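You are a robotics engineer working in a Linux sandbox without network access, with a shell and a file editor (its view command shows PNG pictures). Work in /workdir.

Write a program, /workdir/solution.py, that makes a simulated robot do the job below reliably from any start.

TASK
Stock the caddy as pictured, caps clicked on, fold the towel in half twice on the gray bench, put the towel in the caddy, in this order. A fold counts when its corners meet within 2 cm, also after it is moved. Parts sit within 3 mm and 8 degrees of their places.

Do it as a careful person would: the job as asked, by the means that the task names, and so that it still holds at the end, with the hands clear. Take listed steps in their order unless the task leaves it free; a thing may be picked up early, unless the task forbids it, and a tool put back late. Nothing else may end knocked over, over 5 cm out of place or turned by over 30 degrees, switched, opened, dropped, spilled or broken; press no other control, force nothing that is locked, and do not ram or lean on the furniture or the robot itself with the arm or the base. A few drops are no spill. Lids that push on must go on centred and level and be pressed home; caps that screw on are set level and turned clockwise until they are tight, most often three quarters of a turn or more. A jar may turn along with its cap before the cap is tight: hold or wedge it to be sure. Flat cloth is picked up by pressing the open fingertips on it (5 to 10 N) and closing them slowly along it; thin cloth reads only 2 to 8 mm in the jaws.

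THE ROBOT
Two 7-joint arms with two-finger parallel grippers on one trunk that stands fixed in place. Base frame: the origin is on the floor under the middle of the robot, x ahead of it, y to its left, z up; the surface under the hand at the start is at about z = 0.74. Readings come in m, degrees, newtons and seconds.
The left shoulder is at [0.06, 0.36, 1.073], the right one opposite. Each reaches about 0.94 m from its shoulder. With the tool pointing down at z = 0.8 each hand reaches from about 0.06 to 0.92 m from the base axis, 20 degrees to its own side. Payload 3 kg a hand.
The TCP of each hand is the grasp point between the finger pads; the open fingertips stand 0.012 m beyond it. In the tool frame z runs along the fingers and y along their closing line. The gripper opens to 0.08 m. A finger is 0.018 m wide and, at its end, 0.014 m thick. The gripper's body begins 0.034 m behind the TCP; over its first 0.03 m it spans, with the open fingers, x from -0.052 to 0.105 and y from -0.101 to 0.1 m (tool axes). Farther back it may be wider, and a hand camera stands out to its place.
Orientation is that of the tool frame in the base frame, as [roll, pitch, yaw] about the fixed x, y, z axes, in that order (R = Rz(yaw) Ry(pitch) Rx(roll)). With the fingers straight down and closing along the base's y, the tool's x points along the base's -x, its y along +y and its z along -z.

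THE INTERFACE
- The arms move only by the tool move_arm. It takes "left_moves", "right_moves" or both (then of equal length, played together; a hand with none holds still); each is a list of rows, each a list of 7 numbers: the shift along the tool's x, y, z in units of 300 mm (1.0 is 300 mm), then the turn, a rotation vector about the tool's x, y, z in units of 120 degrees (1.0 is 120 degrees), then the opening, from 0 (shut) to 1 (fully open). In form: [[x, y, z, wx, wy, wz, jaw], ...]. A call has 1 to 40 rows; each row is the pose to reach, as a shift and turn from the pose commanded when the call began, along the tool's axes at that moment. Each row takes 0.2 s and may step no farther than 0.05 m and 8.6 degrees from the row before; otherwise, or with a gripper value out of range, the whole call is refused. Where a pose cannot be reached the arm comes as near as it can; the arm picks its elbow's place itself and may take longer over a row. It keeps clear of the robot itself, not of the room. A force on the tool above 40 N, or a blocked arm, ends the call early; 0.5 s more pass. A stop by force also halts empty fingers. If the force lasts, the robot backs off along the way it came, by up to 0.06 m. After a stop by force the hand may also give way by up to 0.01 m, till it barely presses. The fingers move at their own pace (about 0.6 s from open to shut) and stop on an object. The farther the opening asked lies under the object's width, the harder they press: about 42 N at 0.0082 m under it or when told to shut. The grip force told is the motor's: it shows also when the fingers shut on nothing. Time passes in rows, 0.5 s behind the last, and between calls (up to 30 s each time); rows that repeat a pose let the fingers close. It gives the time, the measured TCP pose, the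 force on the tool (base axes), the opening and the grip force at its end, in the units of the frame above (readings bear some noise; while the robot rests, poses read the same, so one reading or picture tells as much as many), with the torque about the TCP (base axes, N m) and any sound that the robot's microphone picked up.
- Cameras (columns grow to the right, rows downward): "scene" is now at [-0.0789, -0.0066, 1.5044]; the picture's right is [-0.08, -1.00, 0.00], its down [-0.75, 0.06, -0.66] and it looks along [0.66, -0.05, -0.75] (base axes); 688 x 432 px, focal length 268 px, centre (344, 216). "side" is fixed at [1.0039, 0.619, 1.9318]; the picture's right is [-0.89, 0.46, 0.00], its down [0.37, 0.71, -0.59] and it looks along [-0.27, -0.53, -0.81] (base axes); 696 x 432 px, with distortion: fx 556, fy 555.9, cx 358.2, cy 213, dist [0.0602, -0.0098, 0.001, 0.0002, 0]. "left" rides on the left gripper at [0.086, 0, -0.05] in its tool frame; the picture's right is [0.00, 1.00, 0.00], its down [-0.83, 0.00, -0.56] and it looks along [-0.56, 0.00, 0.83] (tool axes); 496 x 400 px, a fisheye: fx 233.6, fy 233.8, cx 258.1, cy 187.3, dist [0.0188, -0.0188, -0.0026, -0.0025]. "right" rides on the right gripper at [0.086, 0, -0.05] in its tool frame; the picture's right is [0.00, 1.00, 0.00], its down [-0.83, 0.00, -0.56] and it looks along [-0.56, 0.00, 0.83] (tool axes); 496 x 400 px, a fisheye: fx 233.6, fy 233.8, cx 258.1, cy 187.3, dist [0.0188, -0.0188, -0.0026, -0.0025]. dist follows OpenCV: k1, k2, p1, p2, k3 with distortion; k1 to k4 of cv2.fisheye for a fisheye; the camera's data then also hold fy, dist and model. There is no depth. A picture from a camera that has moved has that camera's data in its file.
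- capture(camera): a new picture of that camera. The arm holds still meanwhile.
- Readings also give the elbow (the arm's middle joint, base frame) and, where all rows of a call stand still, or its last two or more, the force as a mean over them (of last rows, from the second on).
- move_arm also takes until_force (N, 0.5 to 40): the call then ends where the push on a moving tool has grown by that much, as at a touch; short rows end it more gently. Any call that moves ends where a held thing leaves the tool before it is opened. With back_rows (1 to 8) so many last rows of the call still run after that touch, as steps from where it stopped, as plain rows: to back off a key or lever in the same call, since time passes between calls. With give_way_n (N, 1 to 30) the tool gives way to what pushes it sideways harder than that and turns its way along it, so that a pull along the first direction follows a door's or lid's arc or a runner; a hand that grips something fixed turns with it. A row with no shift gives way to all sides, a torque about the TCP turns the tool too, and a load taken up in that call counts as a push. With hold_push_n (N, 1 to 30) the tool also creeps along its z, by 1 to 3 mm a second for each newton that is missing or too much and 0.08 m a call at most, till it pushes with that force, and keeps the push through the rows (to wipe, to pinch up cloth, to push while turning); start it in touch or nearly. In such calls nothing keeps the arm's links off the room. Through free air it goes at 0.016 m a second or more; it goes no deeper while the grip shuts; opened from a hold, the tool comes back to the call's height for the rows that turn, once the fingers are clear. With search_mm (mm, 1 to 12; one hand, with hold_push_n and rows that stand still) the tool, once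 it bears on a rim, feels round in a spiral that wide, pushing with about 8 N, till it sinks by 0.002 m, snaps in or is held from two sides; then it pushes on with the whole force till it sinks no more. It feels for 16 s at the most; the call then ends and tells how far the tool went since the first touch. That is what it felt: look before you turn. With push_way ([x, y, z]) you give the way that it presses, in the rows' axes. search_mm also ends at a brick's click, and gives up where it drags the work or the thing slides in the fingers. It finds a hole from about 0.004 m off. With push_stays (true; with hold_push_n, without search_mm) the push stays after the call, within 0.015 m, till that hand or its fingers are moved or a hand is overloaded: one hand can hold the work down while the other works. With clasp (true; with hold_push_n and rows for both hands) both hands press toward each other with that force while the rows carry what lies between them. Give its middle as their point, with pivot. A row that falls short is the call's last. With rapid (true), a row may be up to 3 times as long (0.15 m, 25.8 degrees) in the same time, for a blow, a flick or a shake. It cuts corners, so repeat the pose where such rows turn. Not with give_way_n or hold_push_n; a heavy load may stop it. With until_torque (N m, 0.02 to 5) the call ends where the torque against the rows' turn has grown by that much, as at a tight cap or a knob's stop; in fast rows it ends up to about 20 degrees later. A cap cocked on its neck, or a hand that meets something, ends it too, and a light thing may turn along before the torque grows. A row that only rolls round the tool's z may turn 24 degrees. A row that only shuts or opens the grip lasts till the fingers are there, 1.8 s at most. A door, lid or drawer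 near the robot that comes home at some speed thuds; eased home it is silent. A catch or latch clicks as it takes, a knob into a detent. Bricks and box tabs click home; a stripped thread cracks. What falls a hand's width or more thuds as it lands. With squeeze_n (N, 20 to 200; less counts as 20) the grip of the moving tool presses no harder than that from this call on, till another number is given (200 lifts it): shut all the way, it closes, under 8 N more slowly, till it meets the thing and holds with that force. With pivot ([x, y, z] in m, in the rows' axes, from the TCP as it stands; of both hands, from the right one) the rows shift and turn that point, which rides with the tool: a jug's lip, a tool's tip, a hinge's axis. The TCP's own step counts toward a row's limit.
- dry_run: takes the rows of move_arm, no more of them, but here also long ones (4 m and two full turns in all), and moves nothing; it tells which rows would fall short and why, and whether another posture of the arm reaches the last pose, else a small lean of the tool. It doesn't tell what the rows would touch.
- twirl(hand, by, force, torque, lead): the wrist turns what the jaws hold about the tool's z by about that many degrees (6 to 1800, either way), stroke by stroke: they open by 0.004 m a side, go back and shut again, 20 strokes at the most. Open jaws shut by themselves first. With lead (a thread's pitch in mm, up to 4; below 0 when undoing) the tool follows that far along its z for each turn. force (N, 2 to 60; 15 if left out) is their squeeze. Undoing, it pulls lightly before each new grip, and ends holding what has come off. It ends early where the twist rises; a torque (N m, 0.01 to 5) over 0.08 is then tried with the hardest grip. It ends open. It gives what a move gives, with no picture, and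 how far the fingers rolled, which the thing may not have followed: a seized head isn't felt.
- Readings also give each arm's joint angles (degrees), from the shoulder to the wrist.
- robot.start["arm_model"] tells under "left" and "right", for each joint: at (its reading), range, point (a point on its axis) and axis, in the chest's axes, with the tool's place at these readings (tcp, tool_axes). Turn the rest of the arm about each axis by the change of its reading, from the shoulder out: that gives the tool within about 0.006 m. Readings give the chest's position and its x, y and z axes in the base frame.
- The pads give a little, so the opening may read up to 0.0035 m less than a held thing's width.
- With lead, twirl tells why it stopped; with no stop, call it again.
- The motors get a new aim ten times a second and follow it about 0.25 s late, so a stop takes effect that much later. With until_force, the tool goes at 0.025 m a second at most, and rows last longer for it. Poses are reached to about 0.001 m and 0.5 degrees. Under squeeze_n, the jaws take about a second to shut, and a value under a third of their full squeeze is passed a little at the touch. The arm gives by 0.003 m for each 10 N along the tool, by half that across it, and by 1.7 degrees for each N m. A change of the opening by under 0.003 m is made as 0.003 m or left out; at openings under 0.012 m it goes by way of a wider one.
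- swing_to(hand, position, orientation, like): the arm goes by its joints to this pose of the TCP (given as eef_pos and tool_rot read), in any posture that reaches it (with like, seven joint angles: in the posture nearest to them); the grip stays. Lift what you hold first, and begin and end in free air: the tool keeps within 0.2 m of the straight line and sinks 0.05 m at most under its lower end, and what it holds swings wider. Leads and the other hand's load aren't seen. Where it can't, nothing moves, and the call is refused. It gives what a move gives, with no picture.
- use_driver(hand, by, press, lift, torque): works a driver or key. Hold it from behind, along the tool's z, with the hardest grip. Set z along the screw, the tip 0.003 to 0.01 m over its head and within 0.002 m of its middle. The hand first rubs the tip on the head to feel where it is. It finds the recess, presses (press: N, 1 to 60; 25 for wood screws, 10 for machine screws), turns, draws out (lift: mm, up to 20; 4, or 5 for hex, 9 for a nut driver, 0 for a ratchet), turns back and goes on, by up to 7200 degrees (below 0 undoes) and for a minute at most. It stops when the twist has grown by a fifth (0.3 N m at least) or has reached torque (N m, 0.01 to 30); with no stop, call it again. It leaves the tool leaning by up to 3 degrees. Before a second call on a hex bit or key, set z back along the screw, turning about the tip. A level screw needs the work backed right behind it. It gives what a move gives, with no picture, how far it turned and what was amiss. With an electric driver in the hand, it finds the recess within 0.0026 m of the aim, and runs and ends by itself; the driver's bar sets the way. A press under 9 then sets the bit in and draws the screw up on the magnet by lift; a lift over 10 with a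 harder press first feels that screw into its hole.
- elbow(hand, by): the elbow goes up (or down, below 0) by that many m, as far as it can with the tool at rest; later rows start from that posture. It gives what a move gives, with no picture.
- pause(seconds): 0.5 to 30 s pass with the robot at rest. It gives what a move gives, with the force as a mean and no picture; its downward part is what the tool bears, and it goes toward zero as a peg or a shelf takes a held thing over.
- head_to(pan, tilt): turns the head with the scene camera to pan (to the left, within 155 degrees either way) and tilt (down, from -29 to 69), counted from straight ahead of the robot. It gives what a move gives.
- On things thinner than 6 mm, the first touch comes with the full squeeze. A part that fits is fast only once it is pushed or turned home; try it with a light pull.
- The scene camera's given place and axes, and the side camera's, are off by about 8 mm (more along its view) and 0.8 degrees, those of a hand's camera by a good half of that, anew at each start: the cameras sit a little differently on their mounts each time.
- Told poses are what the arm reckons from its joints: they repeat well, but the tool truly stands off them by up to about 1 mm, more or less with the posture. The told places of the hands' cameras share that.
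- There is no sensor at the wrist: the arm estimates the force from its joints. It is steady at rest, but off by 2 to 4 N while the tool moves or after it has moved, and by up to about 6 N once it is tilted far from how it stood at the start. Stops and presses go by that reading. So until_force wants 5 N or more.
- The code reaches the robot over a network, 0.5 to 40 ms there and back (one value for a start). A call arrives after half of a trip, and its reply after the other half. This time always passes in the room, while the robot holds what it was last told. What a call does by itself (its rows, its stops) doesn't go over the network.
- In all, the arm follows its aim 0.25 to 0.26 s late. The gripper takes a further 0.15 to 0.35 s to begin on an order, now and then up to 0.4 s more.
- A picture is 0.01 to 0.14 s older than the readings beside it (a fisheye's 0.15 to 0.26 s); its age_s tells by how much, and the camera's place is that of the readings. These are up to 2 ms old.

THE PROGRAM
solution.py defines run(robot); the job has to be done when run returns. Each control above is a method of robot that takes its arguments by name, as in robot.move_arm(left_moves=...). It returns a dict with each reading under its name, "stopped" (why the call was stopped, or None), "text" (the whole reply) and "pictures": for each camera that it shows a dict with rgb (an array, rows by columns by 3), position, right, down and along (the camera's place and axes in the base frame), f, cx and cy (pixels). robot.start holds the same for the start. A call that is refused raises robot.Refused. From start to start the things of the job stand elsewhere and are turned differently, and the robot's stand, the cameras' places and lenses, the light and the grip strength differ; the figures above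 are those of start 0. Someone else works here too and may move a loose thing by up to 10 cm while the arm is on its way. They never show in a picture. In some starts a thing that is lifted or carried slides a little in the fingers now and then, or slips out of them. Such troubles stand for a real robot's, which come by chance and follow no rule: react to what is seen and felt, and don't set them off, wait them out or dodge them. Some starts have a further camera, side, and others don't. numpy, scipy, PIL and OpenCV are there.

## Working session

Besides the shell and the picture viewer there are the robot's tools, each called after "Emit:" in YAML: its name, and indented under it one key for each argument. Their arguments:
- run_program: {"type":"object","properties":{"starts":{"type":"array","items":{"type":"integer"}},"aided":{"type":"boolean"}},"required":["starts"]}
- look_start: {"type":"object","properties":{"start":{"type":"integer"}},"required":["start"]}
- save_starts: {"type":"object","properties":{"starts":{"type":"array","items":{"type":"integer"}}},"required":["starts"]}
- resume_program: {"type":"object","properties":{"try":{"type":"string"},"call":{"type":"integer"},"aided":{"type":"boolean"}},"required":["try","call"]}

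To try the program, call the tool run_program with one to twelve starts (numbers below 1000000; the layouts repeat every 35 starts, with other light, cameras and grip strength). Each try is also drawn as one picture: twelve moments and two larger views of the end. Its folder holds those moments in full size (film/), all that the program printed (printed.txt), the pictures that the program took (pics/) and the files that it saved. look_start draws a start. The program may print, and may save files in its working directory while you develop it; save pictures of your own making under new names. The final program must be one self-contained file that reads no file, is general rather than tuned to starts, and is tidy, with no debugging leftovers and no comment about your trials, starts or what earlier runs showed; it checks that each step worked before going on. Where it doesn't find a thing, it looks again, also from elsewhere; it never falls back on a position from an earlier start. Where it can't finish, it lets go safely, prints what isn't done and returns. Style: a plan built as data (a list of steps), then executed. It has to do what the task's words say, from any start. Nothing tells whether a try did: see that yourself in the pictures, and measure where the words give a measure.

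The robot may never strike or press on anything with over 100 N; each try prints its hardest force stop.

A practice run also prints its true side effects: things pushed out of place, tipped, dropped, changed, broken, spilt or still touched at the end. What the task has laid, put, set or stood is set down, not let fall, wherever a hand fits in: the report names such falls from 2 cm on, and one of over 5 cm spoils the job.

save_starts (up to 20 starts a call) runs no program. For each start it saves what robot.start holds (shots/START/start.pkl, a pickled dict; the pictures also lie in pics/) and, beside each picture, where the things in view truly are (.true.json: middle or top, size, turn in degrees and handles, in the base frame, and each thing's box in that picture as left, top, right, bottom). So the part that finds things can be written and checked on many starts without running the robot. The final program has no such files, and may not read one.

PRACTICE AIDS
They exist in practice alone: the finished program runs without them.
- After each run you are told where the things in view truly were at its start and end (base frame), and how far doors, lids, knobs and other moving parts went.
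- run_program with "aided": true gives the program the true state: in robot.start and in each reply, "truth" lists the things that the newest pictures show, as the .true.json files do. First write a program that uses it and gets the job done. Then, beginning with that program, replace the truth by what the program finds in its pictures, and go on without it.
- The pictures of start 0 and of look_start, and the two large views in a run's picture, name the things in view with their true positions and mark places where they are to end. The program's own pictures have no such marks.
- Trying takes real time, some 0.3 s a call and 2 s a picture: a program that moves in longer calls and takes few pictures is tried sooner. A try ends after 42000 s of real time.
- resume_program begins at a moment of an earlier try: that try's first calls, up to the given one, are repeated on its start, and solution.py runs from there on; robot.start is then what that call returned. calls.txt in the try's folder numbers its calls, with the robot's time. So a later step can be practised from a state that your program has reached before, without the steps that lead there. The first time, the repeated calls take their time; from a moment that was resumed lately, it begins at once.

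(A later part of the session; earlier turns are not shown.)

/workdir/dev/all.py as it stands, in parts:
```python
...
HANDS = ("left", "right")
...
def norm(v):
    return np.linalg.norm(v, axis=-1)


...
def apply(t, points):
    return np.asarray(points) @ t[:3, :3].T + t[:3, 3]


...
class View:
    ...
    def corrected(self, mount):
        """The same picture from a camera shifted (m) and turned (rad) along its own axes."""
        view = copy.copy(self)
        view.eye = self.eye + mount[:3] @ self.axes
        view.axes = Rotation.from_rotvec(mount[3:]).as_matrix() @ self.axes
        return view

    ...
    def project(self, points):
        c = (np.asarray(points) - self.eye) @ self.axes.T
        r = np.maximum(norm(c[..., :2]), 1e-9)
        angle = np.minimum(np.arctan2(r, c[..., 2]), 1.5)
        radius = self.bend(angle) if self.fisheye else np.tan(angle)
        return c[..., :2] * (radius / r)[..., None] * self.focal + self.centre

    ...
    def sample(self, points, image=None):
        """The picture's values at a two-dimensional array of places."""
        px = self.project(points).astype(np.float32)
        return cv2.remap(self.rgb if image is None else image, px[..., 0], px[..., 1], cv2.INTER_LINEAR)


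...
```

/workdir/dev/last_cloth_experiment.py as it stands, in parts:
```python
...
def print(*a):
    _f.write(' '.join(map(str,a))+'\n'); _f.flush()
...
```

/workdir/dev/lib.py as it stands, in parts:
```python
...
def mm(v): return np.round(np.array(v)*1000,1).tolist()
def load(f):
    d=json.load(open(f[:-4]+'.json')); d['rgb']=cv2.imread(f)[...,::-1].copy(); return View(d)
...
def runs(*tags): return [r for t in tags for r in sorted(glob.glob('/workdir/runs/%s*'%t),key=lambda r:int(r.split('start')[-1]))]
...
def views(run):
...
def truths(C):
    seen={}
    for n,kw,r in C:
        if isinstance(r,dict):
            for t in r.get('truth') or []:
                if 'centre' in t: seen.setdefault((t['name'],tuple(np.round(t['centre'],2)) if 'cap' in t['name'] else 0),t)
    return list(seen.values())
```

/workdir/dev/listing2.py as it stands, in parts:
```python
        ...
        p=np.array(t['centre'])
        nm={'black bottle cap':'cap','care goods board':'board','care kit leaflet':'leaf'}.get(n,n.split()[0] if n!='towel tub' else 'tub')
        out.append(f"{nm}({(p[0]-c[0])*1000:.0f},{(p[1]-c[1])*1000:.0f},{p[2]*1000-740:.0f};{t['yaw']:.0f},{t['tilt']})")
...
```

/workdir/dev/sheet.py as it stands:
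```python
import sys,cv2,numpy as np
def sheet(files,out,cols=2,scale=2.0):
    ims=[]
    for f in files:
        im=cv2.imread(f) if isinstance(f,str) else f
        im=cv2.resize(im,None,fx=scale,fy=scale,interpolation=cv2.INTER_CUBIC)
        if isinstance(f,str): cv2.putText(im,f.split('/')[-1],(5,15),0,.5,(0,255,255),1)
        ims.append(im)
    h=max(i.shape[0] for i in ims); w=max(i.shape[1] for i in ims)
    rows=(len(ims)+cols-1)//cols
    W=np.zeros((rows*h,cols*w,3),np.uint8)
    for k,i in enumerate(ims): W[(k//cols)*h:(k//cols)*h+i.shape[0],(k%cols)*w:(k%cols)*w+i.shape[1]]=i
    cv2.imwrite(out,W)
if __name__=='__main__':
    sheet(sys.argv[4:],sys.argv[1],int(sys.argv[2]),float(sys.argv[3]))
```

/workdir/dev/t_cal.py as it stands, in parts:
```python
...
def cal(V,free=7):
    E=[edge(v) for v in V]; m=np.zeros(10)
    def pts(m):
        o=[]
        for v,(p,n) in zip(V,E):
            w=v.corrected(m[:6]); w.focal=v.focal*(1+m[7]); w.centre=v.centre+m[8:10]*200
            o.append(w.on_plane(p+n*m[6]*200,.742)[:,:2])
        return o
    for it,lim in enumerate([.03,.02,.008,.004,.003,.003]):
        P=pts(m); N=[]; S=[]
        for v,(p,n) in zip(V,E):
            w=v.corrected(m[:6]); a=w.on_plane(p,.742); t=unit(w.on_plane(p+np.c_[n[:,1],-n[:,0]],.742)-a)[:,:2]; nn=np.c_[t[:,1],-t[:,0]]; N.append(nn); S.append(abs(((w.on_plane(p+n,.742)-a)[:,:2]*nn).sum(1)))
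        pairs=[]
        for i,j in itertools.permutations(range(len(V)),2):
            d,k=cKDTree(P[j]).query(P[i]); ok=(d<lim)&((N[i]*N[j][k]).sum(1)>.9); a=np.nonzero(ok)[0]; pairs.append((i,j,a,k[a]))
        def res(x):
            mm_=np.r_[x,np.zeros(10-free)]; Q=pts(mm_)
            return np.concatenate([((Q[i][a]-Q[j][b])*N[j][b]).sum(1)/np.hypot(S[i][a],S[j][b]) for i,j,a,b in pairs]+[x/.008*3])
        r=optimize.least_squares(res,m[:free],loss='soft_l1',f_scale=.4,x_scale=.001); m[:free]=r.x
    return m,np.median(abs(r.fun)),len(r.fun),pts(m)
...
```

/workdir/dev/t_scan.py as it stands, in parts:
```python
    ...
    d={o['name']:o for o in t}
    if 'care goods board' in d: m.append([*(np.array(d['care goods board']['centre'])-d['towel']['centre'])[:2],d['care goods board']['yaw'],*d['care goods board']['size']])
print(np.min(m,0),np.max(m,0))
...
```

View /workdir/dev/a.png

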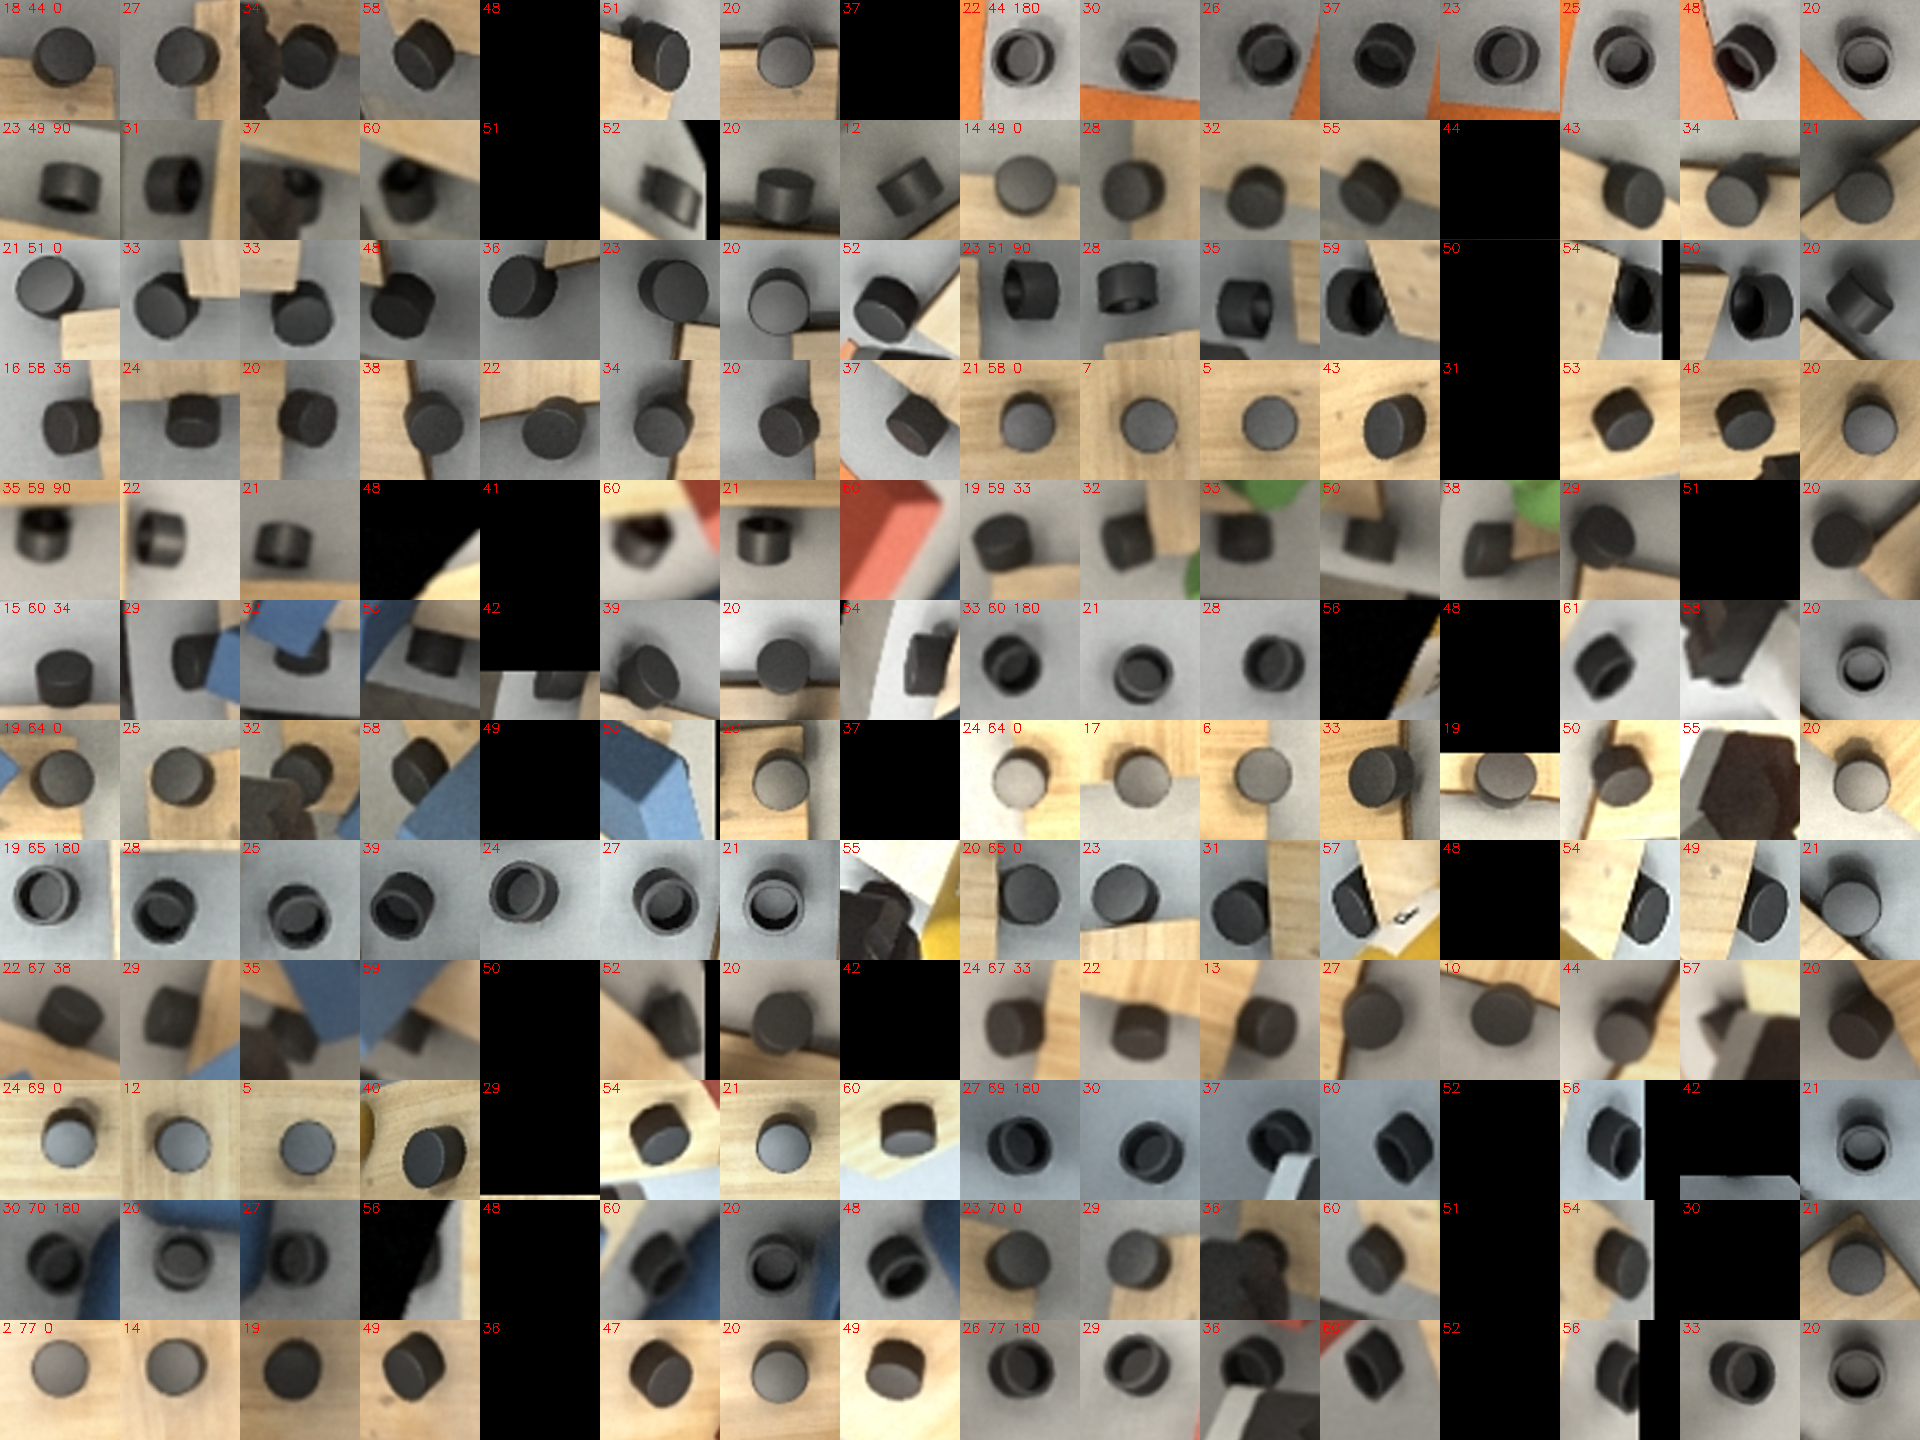

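```bash
cd /workdir && sed -i 's/        for i,j in itertools.permutations(range(len(V)),2):/        for i,j in itertools.permutations([k for k in range(len(V)) if len(P[k])],2):/' dev/t_cal.py && cat > dev/t_cal2.py <<'E'
import sys; a=sys.argv; sys.argv=['x']; __name__='x'
exec(open('/workdir/dev/t_cal.py').read())
M={}
for R in runs('039'):
    V,C=views(R); tw=[t for t in truths(C) if t['name']=='towel'][0]; o=[]
    for h in HANDS:
        W=[v for v in V if v.hand==h][:6]
        m,e,n,P=cal(W,7); M[R,h]=m[:6]
        m2=cal(W,10)[0]
        o.append('%s %s %s d%.2f r%.2f | f%.2f c%s'%(h[0],mm(m[:3]),np.degrees(m[3:6]).round(2),m[6]*200,e,m2[7]*100,(m2[8:]*200).round(1)))
    print(R[-2:],*o)
pickle.dump(M,open('dev/mounts.pkl','wb'))
E
python dev/t_cal2.py
```

```text
44 l [-1.5, 4.5, 0.5] [-0.44  0.13 -0.09] d0.28 r0.13 | f-0.66 c[ 0.5 -1.1] r [1.1, 1.5, -6.1] [-0.09  0.05  0.31] d-0.04 r0.13 | f-0.18 c[0.1 0.2]
49 l [-1.3, -4.3, 5.7] [-0.32 -0.2   0.02] d-0.16 r0.11 | f0.65 c[-0.   3.7] r [-0.2, 5.3, 2.1] [-0.26 -0.15 -0.11] d-0.23 r0.14 | f-0.73 c[-0.2  0.5]
51 l [2.5, -1.6, 13.4] [ 0.09  0.29 -0.08] d0.40 r0.09 | f-0.01 c[ 1.2 -0.4] r [1.0, 1.2, 5.5] [0.21 0.19 0.06] d-0.23 r0.09 | f-0.31 c[0.1 0.3]
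58 l [-2.8, -0.5, -5.2] [-0.12  0.25  0.06] d-0.15 r0.08 | f-0.46 c[-0.2 -1.6] r [-2.9, 2.2, -5.9] [ 0.58 -0.07  0.28] d0.20 r0.09 | f-0.04 c[-0.2  0.9]
59 l [7.0, 0.5, -3.4] [-0.06 -0.1  -0.22] d-0.30 r0.11 | f-0.73 c[-0.  0.] r [-1.3, 5.3, -7.6] [-0.11 -0.77  0.07] d-0.55 r0.14 | f0.03 c[-3.4 -0.2]
60 l [-1.6, 0.7, -11.0] [-0.25 -0.13  0.26] d0.05 r0.09 | f0.44 c[-0.1  0.5] r [-0.9, 4.4, -13.1] [-0.16 -0.09  0.39] d1.23 r0.16 | f0.58 c[-1.1 -0.7]
64 l [0.1, 3.0, 0.2] [-0.26  0.06  0.04] d0.64 r0.07 | f0.06 c[0.3 0. ] r [2.3, 0.3, -3.3] [ 0.14 -0.13  0.25] d-0.45 r0.10 | f-0.34 c[0.3 0.3]
65 l [4.6, -3.2, 11.2] [0.03 0.35 0.36] d0.27 r0.10 | f1.38 c[1.4 0.7] r [-2.6, -1.8, -2.1] [-0.16 -0.08 -0.57] d-0.78 r0.21 | f-1.30 c[-1.6  0.8]
67 l [0.6, -1.3, 10.4] [-0.4   0.15  0.21] d-0.59 r0.12 | f-0.27 c[0.1 0.9] r [2.4, 1.0, 1.2] [ 0.25 -0.06 -0.3 ] d0.95 r0.13 | f0.40 c[-0.2 -1. ]
69 l [0.7, -2.4, -10.5] [ 0.39  0.77 -0.4 ] d1.20 r0.21 | f0.99 c[4.7 1.3] r [1.6, 3.8, -11.5] [-0.19  0.14  0.24] d0.16 r0.18 | f-0.11 c[-0.1 -1. ]
70 l [2.0, -2.2, 1.2] [0.28 0.15 0.01] d0.02 r0.12 | f0.21 c[ 0.3 -1.8] r [3.1, 6.6, 4.0] [-0.38 -0.01 -0.39] d-1.74 r0.19 | f-1.41 c[-3.8  3.1]
77 l [2.0, 2.8, 0.7] [0.53 0.03 0.34] d-0.03 r0.14 | f-1.03 c[ 3.4 -1.6] r [3.3, 3.1, -5.6] [-0.01  0.27  0.21] d0.03 r0.08 | f0.36 c[0.1 0.5]
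```

```bash
cd /workdir && python - <<'E'
exec(open('/workdir/dev/lib.py').read())
M=pickle.load(open('dev/mounts.pkl','rb')); ims=[]
for R in runs('039')[:4]:
    V,C=views(R); v=[v for v in V if v.hand=='right'][3].corrected(M[R,'right'])
    ims.append(cv2.resize(v.rgb[225:385,40:476,::-1],None,fx=2.2,fy=2.2,interpolation=cv2.INTER_CUBIC))
    y=np.arange(-.08,.08,.0001667); z=np.arange(.02,-.039,-.0001667)
    P=apply(v.tool,np.stack(np.broadcast_arrays(.009,y[None],z[:,None]),-1)); im=v.sample(P)[...,::-1].copy()
    for yy in(-.054,-.04,.04,.054): k=int((yy+.08)/.0001667); im[:,k]=(0,0,255)
    for zz in(.012,0): im[int((.02-zz)/.0001667)]=(0,0,255)
    ims.append(im)
sheet(ims,'dev/a.png',2,1.0)
print(v.opening)
E
```

```text
0.08
```

View /workdir/dev/a.png

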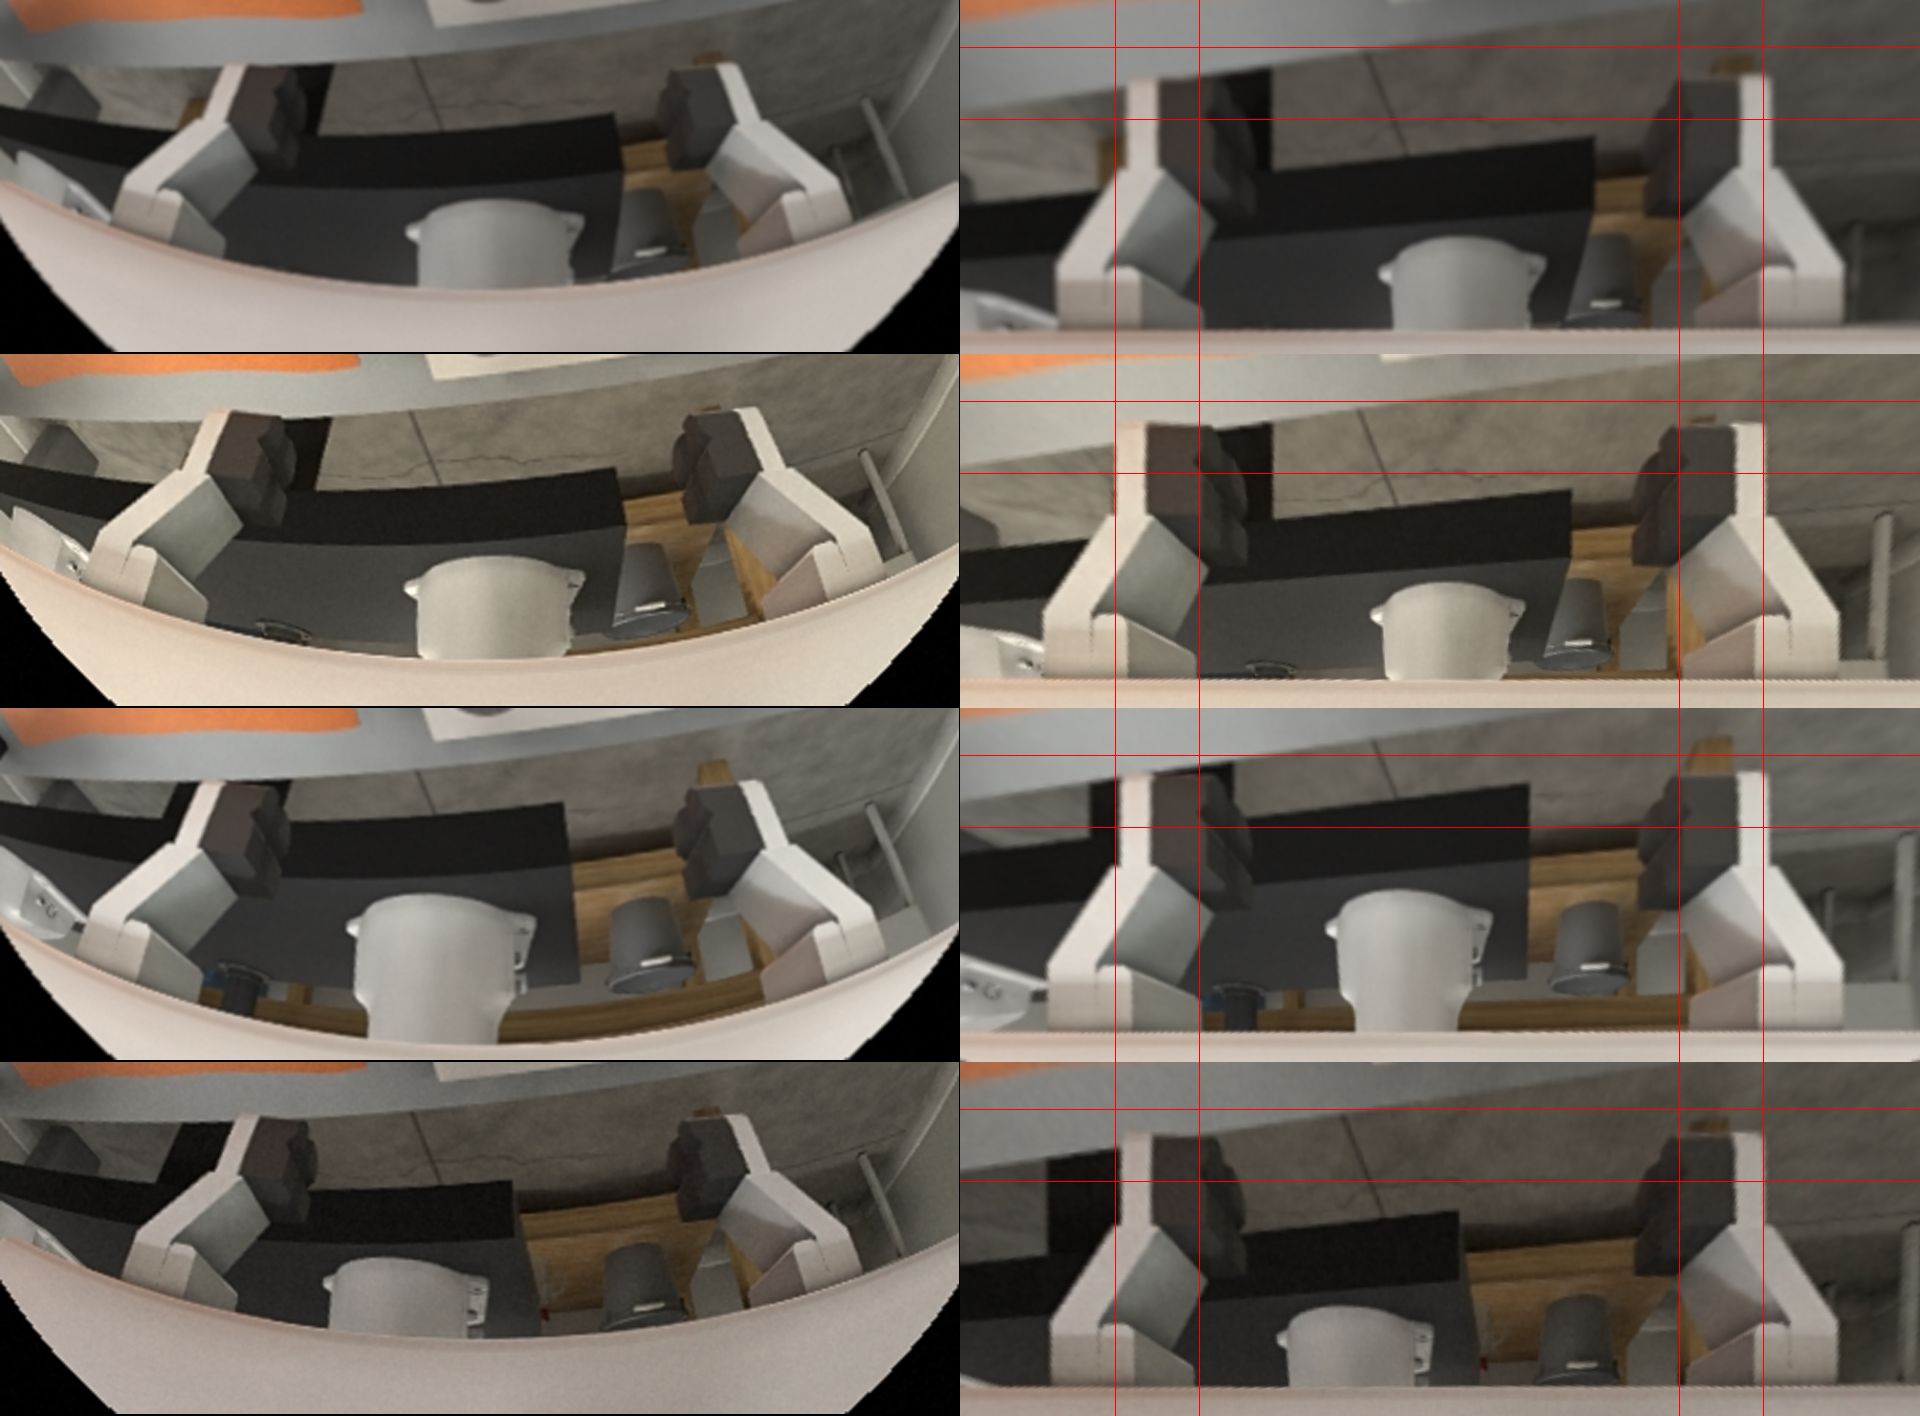

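```bash
cd /workdir && python - <<'E'
exec(open('/workdir/dev/lib.py').read())
import matplotlib; matplotlib.use('Agg'); import matplotlib.pyplot as plt
M=pickle.load(open('dev/mounts.pkl','rb')); D={}
def balanced(rgb):
    f=cv2.GaussianBlur(rgb,(0,0),.7).astype(np.float32); hi,lo=f.max(2),f.min(2)
    g=f[:245][((hi-lo<.2*hi)&(lo>70)&(hi<245))[:245]]; w=np.median(g/g.mean(1,keepdims=True),0)
    return f/w.astype(np.float32)/255
rng=np.random.default_rng(0)
for R in runs('039'):
    V,C=views(R); T=truths(C)
    for v in V:
        v=v.corrected(M[R,v.hand]); hsv=cv2.cvtColor(balanced(v.rgb),cv2.COLOR_RGB2HSV)
        for t in T:
            n=t['name']; c=np.array(t['centre']); s={'towel':[.15,.15,0],'care goods board':[.06,.06,0],'towel tub':[.05,.05,.01],'caddy':[.1,.1,0]}.get(n,[.008,.008,.015 if t.get('tilt')==0 and 'cap' not in n else .004])
            if 'leaf' in n: continue
            P=c+rng.uniform(-1,1,(25,3))*s; p=v.project(P).astype(int); p=p[(p[:,1]>5)&(p[:,1]<235)&(norm(p-[258,187])<225)]
            D.setdefault(n,[]).append(hsv[p[:,1],p[:,0]])
    for t in T:
        if 'leaf' in t['name']: print(t['size'],end='')
fig,ax=plt.subplots(1,2,figsize=(19,9))
col={'polish bottle':'gold','cleaner bottle':'g','red buffing block':'r','blue buffing block':'b','black bottle cap':'k','towel':'darkorange','care goods board':'saddlebrown','towel tub':'c','caddy':'m'}
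for n,d in D.items():
    d=np.vstack(d); h=(d[:,0]+30)%360-30; ax[0].plot(h,d[:,1],'.',ms=2,c=col[n]); ax[1].plot(h,d[:,1],'.',ms=3,c=col[n])
ax[1].set_xlim(-15,65); ax[0].grid(); ax[1].grid(); plt.tight_layout(); plt.savefig('dev/a.png',dpi=90)
E
```

```text
Traceback (most recent call last):
  File "<stdin>", line 2, in <module>
ModuleNotFoundError: No module named 'matplotlib'
```

View /workdir/dev/a.png

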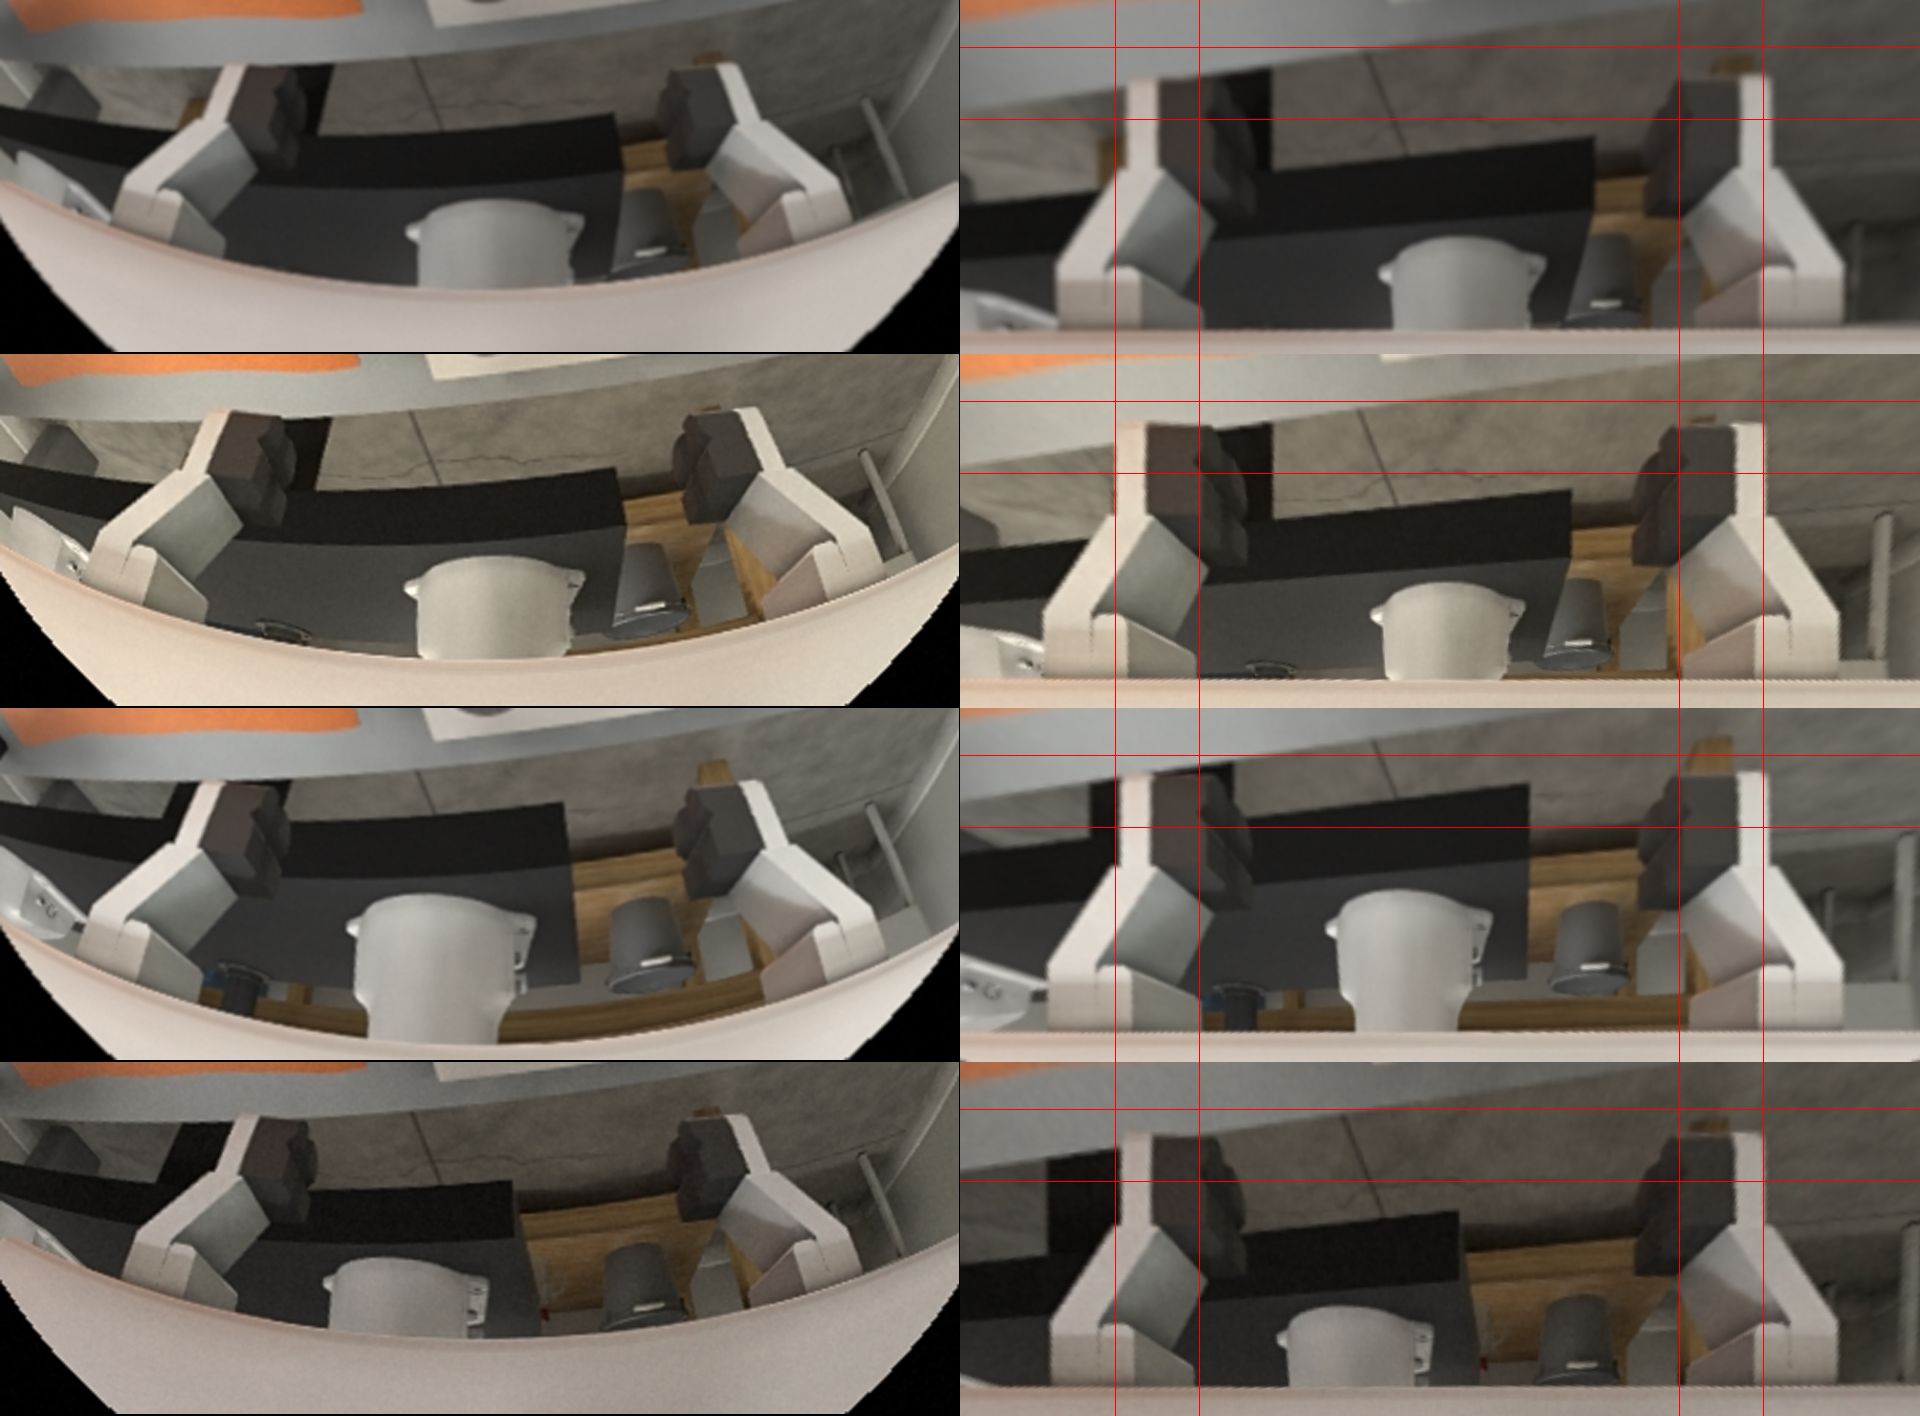

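```bash
cd /workdir && python - <<'E'
exec(open('/workdir/dev/lib.py').read())
M=pickle.load(open('dev/mounts.pkl','rb')); D={}
def balanced(rgb):
    f=cv2.GaussianBlur(rgb,(0,0),.7).astype(np.float32); hi,lo=f.max(2),f.min(2)
    g=f[:245][((hi-lo<.2*hi)&(lo>70)&(hi<245))[:245]]; w=np.median(g/g.mean(1,keepdims=True),0)
    return f/w.astype(np.float32)/255
rng=np.random.default_rng(0); S=set()
for R in runs('039'):
    V,C=views(R); T=truths(C)
    for v in V:
        v=v.corrected(M[R,v.hand]); hsv=cv2.cvtColor(balanced(v.rgb),cv2.COLOR_RGB2HSV)
        for t in T:
            n=t['name']; c=np.array(t['centre']); s={'towel':[.15,.15,0],'care goods board':[.06,.06,0],'towel tub':[.05,.05,.01],'caddy':[.1,.1,0]}.get(n,[.008,.008,.015 if t.get('tilt')==0 and 'cap' not in n else .004])
            if 'leaf' in n: S.add(tuple(t['size'])); continue
            P=c+rng.uniform(-1,1,(25,3))*s; p=v.project(P).astype(int); p=p[(p[:,1]>5)&(p[:,1]<235)&(norm(p-[258,187])<225)]
            D.setdefault(n,[]).append(hsv[p[:,1],p[:,0]])
print(S)
col={'polish bottle':(0,200,230),'cleaner bottle':(0,160,0),'red buffing block':(0,0,255),'blue buffing block':(255,0,0),'black bottle cap':(0,0,0),'towel':(0,120,255),'care goods board':(20,60,120),'towel tub':(255,220,0),'caddy':(255,0,255)}
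im=np.full((620,1500,3),255,np.uint8); fx=lambda h:np.interp(h,[-30,70,330],[0,1000,1499]).astype(int)
for h in list(range(-20,70,10))+list(range(80,300,20)): im[:,fx(h)]=200; cv2.putText(im,str(h),(int(fx(h)),615),0,.4,0)
for s in range(10): im[600-s*60]=200; cv2.putText(im,str(s/10),(0,600-s*60),0,.4,0)
for n,d in D.items():
    d=np.vstack(d); h=(d[:,0]+30)%360-30; y=(600-d[:,1]*599).astype(int); im[y,fx(h)]=col[n]; im[y+1,fx(h)]=col[n]
cv2.imwrite('dev/a.png',im)
E
```

```text
{(0.42, 0.193, 0.265)}
```

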